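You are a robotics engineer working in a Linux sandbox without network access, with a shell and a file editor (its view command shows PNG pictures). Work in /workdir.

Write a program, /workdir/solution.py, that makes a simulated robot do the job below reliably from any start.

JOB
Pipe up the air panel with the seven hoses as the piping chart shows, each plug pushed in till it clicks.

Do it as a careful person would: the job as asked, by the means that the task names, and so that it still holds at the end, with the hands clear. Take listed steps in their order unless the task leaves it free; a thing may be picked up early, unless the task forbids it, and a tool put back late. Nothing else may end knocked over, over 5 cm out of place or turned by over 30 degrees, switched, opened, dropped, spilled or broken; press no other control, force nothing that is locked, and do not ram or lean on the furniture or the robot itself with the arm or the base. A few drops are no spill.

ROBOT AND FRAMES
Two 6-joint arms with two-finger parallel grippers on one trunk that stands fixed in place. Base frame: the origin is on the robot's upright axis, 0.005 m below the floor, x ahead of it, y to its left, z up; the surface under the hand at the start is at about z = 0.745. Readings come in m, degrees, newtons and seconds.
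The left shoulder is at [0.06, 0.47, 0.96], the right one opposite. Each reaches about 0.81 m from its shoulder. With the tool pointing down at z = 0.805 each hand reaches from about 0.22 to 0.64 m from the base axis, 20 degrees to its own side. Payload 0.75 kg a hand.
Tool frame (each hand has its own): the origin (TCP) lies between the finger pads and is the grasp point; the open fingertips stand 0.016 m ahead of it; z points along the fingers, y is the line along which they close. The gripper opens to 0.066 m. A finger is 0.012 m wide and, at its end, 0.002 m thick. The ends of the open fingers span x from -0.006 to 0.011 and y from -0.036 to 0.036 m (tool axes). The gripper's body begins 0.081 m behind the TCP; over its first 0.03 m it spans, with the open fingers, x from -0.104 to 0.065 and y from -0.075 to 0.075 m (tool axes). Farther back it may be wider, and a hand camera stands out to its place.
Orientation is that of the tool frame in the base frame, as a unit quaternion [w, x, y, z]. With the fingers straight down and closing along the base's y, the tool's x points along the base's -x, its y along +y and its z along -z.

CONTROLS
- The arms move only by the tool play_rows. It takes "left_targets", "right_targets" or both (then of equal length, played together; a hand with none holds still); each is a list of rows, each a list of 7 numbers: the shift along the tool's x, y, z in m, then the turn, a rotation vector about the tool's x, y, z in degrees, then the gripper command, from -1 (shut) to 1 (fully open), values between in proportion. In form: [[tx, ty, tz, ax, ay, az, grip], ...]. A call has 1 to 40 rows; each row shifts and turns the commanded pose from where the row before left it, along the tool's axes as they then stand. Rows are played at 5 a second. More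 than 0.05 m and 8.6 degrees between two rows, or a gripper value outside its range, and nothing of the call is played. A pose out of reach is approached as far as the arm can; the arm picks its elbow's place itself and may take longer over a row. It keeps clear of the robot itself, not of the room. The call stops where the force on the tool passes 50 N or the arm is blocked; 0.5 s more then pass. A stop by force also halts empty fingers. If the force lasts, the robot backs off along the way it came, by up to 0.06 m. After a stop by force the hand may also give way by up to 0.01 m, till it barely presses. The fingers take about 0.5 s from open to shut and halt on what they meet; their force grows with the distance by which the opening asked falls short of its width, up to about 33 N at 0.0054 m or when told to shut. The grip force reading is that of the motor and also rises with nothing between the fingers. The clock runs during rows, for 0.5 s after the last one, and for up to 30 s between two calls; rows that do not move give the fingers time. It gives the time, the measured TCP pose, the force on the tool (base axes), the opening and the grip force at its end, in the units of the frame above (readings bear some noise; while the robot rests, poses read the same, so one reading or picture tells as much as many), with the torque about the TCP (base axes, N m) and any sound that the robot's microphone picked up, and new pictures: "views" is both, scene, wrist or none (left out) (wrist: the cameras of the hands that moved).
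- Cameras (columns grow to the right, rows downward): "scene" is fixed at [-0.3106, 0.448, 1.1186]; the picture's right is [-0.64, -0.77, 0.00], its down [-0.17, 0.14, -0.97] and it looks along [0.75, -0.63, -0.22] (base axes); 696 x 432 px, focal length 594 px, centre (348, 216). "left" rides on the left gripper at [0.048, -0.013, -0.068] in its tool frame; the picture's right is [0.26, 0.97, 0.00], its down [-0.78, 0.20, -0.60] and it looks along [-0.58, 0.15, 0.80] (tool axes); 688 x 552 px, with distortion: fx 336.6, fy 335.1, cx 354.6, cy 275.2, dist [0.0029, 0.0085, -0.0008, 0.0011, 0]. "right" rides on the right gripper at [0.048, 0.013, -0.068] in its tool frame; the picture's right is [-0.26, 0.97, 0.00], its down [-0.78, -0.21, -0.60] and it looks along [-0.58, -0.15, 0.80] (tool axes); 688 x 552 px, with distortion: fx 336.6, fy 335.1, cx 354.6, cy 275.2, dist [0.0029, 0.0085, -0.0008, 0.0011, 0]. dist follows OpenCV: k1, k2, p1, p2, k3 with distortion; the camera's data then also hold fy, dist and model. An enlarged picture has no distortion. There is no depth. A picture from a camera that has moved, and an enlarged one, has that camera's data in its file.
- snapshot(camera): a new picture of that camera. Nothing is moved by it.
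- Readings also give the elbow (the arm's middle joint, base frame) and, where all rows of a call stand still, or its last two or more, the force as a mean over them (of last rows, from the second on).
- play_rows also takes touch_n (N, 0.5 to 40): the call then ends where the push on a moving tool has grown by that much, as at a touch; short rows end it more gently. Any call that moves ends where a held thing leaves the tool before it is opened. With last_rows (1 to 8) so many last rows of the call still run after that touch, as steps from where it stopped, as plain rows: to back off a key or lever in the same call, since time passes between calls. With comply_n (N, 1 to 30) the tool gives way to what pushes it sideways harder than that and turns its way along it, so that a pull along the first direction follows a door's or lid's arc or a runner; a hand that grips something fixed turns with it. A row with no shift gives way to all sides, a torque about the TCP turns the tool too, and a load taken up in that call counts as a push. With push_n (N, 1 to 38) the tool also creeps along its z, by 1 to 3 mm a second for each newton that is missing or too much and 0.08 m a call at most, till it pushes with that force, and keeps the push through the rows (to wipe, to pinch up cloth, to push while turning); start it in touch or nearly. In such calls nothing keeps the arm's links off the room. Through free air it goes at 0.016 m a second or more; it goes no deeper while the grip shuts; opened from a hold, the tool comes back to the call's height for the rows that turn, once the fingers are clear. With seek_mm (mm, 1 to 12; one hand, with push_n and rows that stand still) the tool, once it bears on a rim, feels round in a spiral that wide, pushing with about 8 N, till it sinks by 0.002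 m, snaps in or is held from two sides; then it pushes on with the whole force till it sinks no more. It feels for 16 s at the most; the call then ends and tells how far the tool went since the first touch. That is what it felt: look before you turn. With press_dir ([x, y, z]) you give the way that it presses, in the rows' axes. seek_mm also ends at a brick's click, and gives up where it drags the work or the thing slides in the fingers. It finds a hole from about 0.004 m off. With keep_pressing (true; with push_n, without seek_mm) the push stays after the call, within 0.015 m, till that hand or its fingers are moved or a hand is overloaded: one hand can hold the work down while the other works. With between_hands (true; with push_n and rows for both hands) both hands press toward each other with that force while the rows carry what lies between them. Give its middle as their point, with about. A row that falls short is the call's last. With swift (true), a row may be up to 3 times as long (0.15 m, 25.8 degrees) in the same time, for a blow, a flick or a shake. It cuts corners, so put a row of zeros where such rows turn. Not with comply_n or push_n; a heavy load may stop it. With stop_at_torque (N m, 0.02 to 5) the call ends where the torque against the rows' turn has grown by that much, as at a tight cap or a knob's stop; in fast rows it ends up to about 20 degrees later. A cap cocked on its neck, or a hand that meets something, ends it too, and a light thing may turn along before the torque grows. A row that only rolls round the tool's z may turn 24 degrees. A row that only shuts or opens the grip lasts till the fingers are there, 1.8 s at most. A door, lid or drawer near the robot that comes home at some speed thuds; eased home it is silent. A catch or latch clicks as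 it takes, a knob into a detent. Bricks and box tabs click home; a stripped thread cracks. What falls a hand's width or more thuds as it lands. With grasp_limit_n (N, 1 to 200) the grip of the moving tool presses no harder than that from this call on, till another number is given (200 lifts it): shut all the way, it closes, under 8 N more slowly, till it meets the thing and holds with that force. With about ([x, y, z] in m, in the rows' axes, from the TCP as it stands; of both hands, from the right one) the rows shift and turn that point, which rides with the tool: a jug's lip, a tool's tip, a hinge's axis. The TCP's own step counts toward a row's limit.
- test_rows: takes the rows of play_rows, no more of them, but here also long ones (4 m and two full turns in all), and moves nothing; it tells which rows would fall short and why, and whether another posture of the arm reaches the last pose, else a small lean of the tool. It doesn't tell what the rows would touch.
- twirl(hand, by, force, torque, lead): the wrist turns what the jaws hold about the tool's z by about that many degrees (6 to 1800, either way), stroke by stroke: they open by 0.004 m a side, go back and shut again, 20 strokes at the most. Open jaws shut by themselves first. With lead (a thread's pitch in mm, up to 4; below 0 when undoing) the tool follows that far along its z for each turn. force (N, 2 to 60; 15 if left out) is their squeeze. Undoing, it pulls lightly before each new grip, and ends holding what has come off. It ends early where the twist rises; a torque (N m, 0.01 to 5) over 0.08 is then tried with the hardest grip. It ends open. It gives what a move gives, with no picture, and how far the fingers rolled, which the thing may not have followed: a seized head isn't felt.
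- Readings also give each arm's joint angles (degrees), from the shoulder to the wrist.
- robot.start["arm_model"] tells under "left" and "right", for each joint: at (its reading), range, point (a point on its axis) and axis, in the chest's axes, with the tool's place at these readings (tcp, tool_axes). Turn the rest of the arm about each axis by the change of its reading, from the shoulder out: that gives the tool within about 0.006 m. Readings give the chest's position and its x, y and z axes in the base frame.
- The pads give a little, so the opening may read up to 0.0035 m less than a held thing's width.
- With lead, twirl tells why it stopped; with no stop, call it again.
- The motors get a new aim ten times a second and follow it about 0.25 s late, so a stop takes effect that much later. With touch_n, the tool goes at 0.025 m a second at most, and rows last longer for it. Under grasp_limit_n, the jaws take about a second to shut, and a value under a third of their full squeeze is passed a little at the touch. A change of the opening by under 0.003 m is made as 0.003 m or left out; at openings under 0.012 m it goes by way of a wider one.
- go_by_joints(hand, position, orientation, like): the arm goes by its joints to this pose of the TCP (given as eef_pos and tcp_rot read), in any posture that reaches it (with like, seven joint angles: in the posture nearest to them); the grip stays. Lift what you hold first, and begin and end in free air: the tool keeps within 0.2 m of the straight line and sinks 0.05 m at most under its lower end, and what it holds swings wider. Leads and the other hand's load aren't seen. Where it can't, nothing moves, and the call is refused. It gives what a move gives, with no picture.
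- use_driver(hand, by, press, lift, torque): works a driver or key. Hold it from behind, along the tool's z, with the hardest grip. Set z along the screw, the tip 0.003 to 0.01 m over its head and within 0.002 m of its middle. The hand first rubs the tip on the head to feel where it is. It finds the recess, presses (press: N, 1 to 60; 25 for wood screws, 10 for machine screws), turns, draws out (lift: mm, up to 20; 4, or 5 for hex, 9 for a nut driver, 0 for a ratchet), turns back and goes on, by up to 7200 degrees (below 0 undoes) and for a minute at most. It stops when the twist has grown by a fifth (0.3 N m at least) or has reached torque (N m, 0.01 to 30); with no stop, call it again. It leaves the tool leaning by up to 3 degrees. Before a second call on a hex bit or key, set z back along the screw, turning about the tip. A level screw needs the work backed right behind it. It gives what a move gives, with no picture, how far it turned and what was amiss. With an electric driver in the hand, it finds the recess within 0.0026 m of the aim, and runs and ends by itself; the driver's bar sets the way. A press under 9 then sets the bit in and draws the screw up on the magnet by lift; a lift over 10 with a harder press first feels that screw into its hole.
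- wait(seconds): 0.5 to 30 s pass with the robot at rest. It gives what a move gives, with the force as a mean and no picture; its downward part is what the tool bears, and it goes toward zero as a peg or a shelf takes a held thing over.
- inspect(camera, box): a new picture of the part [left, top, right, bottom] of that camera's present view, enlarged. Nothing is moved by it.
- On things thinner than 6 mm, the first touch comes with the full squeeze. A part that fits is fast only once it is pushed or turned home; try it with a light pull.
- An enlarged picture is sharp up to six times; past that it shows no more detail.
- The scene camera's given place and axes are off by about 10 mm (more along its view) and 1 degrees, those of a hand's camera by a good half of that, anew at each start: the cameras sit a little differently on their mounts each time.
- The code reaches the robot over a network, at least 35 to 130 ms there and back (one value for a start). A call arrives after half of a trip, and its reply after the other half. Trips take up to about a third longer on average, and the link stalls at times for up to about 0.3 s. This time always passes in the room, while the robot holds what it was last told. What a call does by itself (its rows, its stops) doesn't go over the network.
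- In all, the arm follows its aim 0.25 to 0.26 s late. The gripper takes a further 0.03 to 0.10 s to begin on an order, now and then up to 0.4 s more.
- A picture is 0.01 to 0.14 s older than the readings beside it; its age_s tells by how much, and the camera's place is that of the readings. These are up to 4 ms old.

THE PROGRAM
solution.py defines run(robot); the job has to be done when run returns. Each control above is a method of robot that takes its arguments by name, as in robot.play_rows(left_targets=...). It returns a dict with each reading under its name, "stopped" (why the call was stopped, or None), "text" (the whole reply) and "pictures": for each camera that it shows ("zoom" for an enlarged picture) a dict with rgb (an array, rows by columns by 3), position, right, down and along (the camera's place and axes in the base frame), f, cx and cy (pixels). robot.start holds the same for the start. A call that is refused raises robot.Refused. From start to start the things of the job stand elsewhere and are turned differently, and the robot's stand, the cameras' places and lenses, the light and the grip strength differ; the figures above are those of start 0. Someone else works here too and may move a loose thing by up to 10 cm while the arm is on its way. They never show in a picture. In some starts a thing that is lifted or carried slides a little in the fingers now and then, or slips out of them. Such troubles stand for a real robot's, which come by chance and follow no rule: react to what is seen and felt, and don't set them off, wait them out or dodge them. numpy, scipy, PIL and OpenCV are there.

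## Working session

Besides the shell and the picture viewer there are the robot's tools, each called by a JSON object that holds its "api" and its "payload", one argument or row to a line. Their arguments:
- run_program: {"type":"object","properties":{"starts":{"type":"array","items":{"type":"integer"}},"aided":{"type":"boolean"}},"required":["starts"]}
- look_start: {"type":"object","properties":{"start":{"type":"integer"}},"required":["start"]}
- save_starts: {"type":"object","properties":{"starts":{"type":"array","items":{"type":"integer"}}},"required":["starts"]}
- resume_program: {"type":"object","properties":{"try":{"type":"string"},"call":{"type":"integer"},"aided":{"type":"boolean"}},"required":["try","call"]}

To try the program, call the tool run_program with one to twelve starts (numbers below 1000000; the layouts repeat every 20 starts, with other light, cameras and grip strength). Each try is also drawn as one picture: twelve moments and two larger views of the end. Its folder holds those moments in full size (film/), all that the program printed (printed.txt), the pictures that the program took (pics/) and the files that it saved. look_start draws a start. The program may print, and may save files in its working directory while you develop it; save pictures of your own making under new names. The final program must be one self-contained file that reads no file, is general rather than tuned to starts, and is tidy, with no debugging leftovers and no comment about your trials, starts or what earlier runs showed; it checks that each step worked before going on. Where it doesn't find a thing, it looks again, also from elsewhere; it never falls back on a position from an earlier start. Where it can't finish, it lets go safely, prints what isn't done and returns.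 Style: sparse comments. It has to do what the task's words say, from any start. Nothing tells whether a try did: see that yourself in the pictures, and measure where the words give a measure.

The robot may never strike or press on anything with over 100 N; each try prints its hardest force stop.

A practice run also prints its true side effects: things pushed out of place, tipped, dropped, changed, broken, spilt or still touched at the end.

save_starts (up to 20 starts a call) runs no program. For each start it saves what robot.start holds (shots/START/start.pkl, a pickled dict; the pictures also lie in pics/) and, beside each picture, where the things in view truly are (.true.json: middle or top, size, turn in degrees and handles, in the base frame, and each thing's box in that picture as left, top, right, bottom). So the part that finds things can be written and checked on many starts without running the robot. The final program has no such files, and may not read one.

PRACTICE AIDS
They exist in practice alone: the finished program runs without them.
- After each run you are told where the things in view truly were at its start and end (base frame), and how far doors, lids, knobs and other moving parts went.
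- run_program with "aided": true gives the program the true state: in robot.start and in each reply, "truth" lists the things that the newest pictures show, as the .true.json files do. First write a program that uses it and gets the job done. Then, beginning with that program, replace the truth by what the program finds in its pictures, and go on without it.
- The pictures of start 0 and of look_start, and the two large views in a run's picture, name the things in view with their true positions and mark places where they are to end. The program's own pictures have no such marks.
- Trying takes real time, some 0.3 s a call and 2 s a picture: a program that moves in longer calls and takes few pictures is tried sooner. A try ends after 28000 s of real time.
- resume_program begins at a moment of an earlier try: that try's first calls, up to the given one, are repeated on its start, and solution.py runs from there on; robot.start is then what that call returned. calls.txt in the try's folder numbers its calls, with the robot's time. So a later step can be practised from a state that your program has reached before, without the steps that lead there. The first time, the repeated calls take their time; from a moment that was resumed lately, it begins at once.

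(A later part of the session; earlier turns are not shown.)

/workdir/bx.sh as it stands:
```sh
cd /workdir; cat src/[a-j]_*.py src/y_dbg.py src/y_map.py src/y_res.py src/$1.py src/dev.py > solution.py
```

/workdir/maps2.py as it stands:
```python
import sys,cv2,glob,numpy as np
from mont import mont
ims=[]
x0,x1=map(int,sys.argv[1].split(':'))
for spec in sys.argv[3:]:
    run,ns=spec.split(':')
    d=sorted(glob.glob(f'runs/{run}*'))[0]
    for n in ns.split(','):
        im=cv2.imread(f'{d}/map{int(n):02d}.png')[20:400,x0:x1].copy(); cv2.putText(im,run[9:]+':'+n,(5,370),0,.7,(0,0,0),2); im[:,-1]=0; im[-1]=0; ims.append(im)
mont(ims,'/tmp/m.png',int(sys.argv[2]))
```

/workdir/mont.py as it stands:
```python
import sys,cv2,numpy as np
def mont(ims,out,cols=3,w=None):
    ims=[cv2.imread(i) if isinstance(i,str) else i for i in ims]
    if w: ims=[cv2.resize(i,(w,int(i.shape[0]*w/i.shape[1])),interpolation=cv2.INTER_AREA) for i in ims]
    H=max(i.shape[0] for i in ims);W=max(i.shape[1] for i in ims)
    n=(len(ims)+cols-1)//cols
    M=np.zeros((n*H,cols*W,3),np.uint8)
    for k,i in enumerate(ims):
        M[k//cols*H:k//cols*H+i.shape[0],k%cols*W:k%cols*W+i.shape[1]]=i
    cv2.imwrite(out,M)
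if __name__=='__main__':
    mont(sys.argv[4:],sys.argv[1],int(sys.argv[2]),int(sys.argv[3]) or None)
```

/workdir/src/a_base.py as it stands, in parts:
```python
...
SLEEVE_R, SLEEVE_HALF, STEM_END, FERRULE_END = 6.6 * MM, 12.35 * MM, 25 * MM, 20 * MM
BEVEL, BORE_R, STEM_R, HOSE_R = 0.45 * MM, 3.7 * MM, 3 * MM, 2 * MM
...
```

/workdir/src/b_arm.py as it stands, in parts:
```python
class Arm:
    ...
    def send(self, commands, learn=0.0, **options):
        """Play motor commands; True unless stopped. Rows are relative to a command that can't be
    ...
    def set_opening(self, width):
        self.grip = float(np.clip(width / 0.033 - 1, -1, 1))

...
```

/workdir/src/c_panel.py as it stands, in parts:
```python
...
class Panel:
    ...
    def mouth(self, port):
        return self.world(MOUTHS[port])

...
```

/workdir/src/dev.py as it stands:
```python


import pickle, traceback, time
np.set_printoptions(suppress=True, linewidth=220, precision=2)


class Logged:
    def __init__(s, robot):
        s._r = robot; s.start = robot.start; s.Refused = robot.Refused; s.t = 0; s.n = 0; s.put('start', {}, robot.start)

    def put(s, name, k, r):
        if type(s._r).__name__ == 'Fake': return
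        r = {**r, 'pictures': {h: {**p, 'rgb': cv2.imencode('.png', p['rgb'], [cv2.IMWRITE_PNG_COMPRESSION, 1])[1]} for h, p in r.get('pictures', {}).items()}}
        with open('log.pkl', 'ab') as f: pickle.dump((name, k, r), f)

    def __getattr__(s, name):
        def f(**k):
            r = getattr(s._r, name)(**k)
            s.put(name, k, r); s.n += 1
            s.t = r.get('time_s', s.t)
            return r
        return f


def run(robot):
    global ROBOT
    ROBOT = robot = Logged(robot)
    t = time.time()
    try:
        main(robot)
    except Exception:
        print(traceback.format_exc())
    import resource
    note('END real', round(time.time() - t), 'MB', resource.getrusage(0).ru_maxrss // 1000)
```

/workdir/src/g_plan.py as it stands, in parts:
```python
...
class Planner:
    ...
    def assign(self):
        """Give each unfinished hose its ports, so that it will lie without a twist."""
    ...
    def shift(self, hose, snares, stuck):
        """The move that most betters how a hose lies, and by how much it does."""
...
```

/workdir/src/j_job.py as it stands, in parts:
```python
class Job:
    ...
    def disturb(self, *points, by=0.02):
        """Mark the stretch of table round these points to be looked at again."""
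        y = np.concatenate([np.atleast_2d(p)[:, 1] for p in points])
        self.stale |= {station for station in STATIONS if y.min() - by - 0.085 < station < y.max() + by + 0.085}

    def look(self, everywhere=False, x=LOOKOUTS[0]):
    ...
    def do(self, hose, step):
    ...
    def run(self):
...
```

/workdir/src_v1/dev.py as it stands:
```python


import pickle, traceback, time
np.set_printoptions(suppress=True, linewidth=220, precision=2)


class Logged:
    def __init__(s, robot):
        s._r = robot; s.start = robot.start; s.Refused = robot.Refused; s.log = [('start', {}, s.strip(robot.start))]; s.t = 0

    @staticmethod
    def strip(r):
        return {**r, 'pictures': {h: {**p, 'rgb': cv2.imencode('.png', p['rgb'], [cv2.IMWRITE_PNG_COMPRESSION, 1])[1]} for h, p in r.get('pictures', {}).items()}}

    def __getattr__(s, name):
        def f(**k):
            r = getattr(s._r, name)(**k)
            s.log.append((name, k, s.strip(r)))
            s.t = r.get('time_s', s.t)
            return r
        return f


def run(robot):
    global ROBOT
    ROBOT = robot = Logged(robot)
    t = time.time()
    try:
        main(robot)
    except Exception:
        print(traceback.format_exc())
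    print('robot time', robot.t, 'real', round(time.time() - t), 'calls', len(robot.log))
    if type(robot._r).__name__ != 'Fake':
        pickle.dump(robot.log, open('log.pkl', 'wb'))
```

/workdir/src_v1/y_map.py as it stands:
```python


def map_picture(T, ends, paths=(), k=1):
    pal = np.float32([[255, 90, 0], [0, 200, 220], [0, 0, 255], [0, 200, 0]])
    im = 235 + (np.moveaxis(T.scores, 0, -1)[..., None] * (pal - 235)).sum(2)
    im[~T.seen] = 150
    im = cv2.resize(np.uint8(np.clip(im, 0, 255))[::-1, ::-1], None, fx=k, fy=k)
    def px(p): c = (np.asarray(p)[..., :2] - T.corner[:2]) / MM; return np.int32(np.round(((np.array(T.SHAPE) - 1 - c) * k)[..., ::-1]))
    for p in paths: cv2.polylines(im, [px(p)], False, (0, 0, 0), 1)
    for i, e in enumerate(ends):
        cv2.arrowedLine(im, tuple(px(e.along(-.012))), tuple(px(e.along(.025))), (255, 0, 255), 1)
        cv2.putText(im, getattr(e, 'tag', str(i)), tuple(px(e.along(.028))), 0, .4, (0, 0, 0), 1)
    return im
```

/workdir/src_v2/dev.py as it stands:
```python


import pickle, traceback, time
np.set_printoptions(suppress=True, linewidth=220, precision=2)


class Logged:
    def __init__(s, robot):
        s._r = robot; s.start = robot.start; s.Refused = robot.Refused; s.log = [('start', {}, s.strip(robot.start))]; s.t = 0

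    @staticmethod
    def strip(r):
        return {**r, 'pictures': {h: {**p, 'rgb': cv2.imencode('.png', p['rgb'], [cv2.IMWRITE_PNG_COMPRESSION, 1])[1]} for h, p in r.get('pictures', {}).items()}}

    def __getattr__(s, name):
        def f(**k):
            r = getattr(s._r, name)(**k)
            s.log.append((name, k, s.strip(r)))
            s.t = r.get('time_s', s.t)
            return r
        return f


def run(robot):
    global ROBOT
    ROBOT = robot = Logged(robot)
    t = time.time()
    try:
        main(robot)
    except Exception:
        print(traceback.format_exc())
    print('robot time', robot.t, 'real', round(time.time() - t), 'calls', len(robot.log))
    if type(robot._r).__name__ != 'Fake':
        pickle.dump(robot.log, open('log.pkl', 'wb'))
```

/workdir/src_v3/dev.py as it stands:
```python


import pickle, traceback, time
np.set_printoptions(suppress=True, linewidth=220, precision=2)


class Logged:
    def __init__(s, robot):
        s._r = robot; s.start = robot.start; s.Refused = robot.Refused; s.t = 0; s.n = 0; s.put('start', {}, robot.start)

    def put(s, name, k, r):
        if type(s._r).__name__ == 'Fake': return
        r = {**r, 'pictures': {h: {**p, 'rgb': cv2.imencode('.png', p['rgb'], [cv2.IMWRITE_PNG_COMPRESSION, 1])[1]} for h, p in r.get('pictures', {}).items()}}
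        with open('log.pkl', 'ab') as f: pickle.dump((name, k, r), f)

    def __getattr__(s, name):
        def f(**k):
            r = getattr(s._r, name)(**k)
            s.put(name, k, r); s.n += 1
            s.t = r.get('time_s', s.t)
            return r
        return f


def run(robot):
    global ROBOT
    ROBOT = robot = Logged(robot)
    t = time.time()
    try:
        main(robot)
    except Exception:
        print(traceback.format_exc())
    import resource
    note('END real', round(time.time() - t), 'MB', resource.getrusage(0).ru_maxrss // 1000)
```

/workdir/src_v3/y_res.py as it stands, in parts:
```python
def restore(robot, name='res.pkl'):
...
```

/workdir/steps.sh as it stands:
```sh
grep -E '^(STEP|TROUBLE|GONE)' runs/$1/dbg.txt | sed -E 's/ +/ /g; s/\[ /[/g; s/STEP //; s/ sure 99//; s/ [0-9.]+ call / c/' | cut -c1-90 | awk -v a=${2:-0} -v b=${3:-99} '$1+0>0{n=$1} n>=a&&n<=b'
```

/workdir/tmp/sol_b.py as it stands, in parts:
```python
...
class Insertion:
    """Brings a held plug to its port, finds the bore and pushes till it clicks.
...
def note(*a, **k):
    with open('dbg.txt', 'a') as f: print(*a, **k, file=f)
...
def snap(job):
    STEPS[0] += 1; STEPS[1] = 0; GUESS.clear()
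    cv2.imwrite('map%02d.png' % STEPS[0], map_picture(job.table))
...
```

View /tmp/m.png

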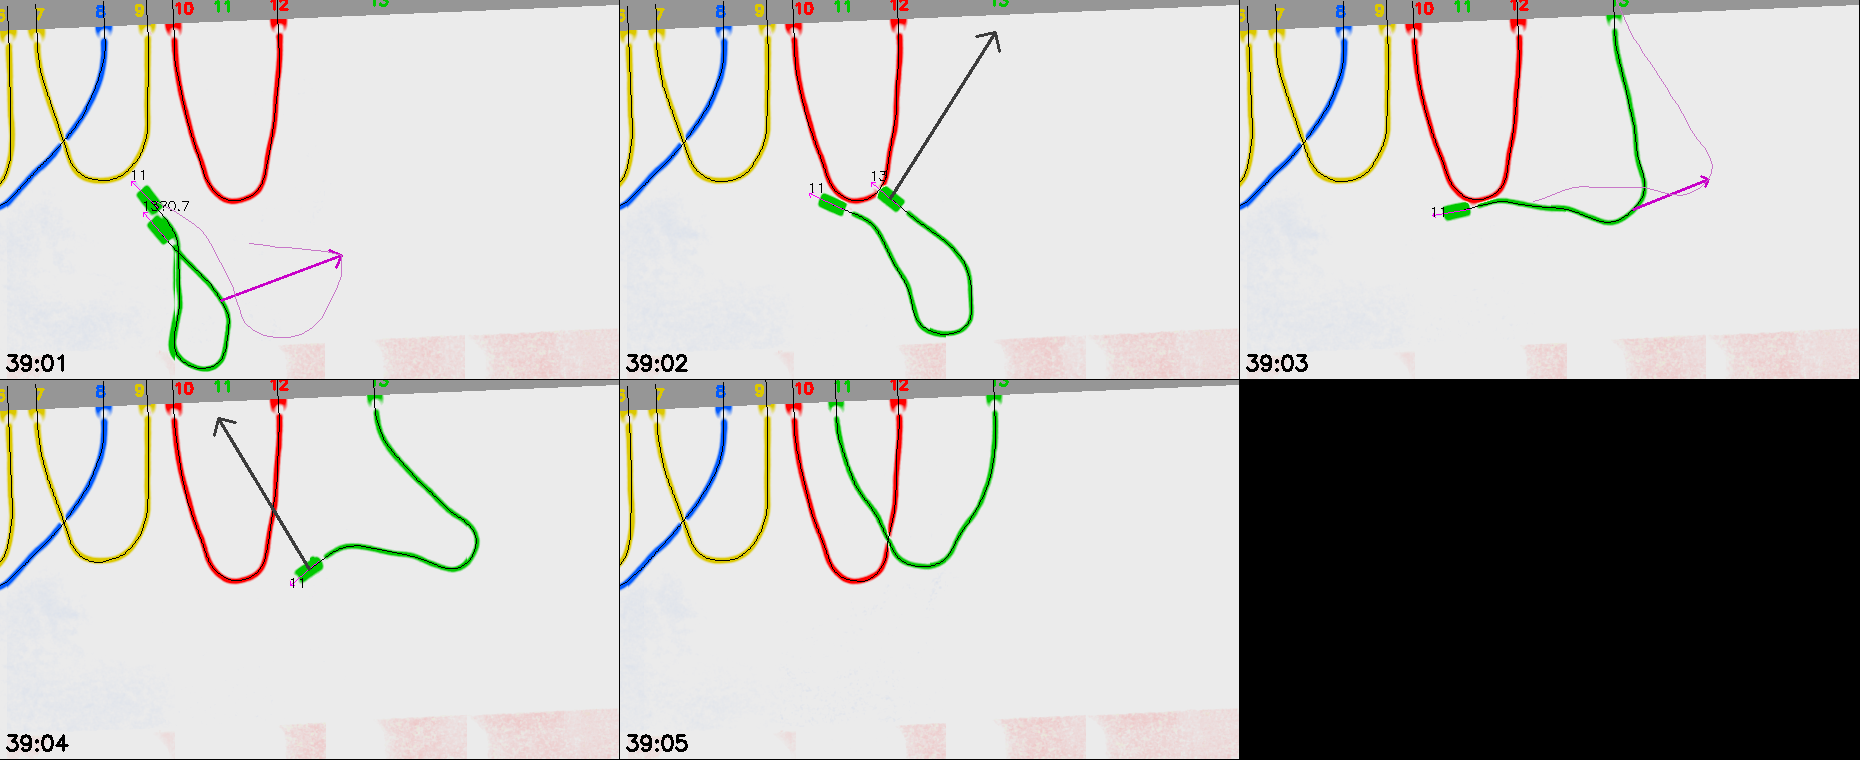

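```bash
cd /workdir && cat > src/z_e3.py <<'E'


def main(robot):
    job = restore(robot, 'res.pkl')['Job']
    P = job.planner
    job.disturb(job.panel.mouth(0), job.panel.mouth(13))
    job.look(); snap(job)
    P.shifts = [('green', HOSE_R)] * 5 + [('green', SLEEVE_R)] * 5
    hose = P.assign()[0]
    step = P.shift(hose, [], [0, -1])[0]
    P.shifts = []
    note('radius', step.radius)
    job.do(hose, step)
    orig, n = Insertion.try_bore, [0]
    def drop(self, aim):
        n[0] += 1
        if n[0] in (1, 3, 4):
            note('DROP')
            self.arm.set_opening(0.022); self.arm.send([self.arm.cmd] * 5); self.arm.set_opening(0); self.arm.send([self.arm.cmd] * 3)
        return orig(self, aim)
    Insertion.try_bore = drop
    job.run()
    print(job.clicked)
E
sh bx.sh z_e3
```

```text
(no output)
```

{"api": "resume_program", "payload": {
  "try": "022_start39",
  "call": 424
}}

```text
start 39: the program ran to its end; ended at 1134 s after 184 calls; force stops 0; side effects: none; picture: runs/025_start39/film.png
truly, at the start (base frame, m): blue hose middle [0.444, 0.121, 0.746]; blue plug middle [0.563, 0.115, 0.75], turned -105.0 degrees; blue plug middle [0.551, 0.069, 0.75], turned -105.0 degrees; blue hose middle [0.416, 0.284, 0.746]; blue plug middle [0.515, 0.342, 0.75], turned -80.0 degrees; blue plug middle [0.542, 0.283, 0.75], turned -78.0 degrees; yellow hose middle [0.422, 0.405, 0.746]; yellow plug middle [0.509, 0.466, 0.75], turned -66.0 degrees; yellow plug middle [0.511, 0.37, 0.75], turned -85.0 degrees; yellow hose middle [0.374, -0.087, 0.746]; yellow plug middle [0.482, -0.063, 0.75], turned -86.0 degrees; yellow plug middle [0.439, -0.142, 0.75], turned -112.0 degrees; yellow hose middle [0.385, 0.184, 0.746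]; yellow plug middle [0.473, 0.188, 0.75], turned -96.0 degrees; yellow plug middle [0.476, 0.16, 0.75], turned -97.0 degrees; red hose middle [0.471, -0.24, 0.746]
truly, at the end (base frame, m): blue hose middle [0.468, 0.158, 0.758]; blue plug middle [0.562, 0.283, 0.774], turned -88.0 degrees; blue plug middle [0.57, 0.042, 0.774], turned -89.0 degrees; blue hose middle [0.443, 0.387, 0.759]; blue plug middle [0.558, 0.418, 0.774], turned -88.0 degrees; blue plug middle [0.559, 0.361, 0.774], turned -88.0 degrees; yellow hose middle [0.474, 0.276, 0.759]; yellow plug middle [0.56, 0.322, 0.774], turned -88.0 degrees; yellow plug middle [0.563, 0.233, 0.774], turned -89.0 degrees; yellow hose middle [0.481, 0.045, 0.764]; yellow plug middle [0.567, 0.103, 0.774], turned -88.0 degrees; yellow plug middle [0.571, 0.003, 0.774], turned -88.0 degrees; yellow hose middle [0.476, 0.165, 0.761]; yellow plug middle [0.565, 0.194, 0.774], turned -88.0 degrees; yellow plug middle [0.567, 0.141, 0.774], turned -88.0 degrees; red hose middle [0.475, -0.087, 0.761]
Trying again: the plug isn't seen in the fingers
Trying again: the plug isn't seen in the fingers
Trying again: the plug isn't seen in the fingers
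{0, 1, 2, 3, 4, 5, 6, 7, 8, 9, 10, 11, 12, 13}
```

```bash
cd /workdir && sh steps.sh 025_start39; grep -E "width|radius|DROP" runs/025_start39/dbg.txt | cut -c1-120| head -4; python maps2.py 560:1030 4 025_start39:$(ls runs/025_start39/map*.png | sed 's/.*map//; s/.png//' | head -12 | paste -sd,)
```

```text
1 c7 shift green [11, 13] right hose [309. -71.] -> [369. -176.] 0.034
2 c23 shift green [11, 13] right hose [368. -178.] -> [443. -343.] 0.034
3 c38 connect green [436. -199.] 90 to 11 right 15 0
TROUBLE the plug isn't seen in the fingers ['', ''] 
4 c68 connect green [550. -61.] 35 to 11 right 20 0
5 c95 connect green [484. -215.] -55 to 13 right 15 0
TROUBLE the plug isn't seen in the fingers ['', ''] 
6 c123 connect green [554. -201.] -35 to 13 right 15 0
TROUBLE the plug isn't seen in the fingers ['', ''] 
7 c151 connect green [547. -206.] -35 to 13 right 15 0
radius 0.002
  hose 1.0 0.83   down [-0.94 -0.84  1.22]   down [-0.93 -0.38  1.16]   width 0.0019 27.0
  hose 0.0 0.84   down [-1.37  0.18  0.5 ]   down [-1.38  0.18  0.41]   width 0.0022 27.0
  down [-0.74  1.07  0.82]   down [-1.01  0.88  0.08]   width 0.0122 27.0
```

View /tmp/m.png

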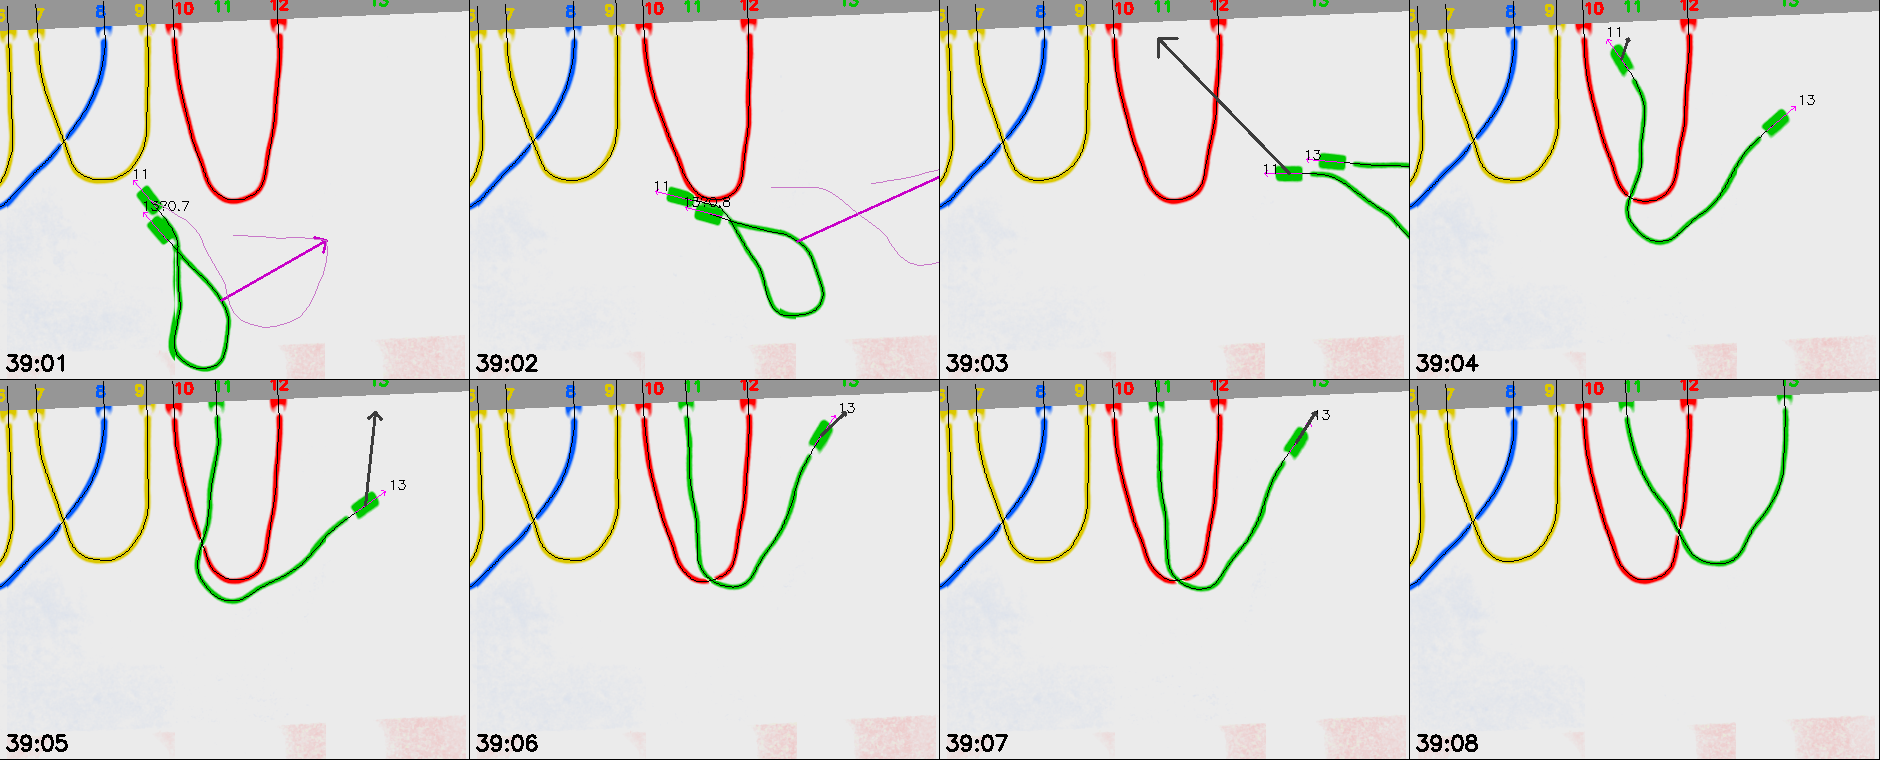

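```bash
cd /workdir && ls && cat build.sh && wc -l src/*.py && df -h . | tail -1 && du -sh runs
```

```text
__pycache__
an1.py
an10.py
an11.py
an12.py
an13.py
an14.py
an15.py
an2.py
an3.py
an4.py
an5.py
an6.py
an7.py
an8.py
an9.py
blue.png
bores.py
build.sh
bx.sh
calls.py
cmp.py
devlib.py
ed.py
ends.py
heard.py
kin.py
maps.py
maps2.py
mkres.py
mkstate.py
mont.py
off.py
old
pics
pics.py
replay.py
res.pkl
res2.pkl
res3.pkl
res4.pkl
runs
shots
sm.sh
solution.py
src
src_v1
src_v2
src_v3
st.sh
start0
states
stats.py
steps.sh
t_app.py
t_cal.py
t_held.py
t_loc.py
t_maps.py
t_res.py
t_seat.py
t_seat2.py
t_seat3.py
t_seat4.py
t_seat5.py
t_tips.py
t_why.py
tmp
vis0.py
yellow.png
cd /workdir; cat src/[a-j]_*.py src/y_dbg.py src/y_map.py src/dev.py > solution.py
   208 src/a_base.py
   169 src/b_arm.py
   244 src/c_panel.py
   107 src/d_plug.py
    34 src/dev.py
    57 src/e_cal.py
   339 src/f_table.py
   266 src/g_plan.py
   136 src/h_hand.py
   106 src/i_ins.py
   106 src/j_job.py
    38 src/y_cal.py
    22 src/y_dbg.py
    24 src/y_map.py
    42 src/y_pick.py
    10 src/y_res.py
    12 src/z_e1.py
     8 src/z_e2.py
    23 src/z_e3.py
    37 src/z_exp6.py
    12 src/z_exp7.py
    24 src/z_exp8.py
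  2024 total
/dev/vda        252G   11G   71G  13% /
7.5G	runs
```

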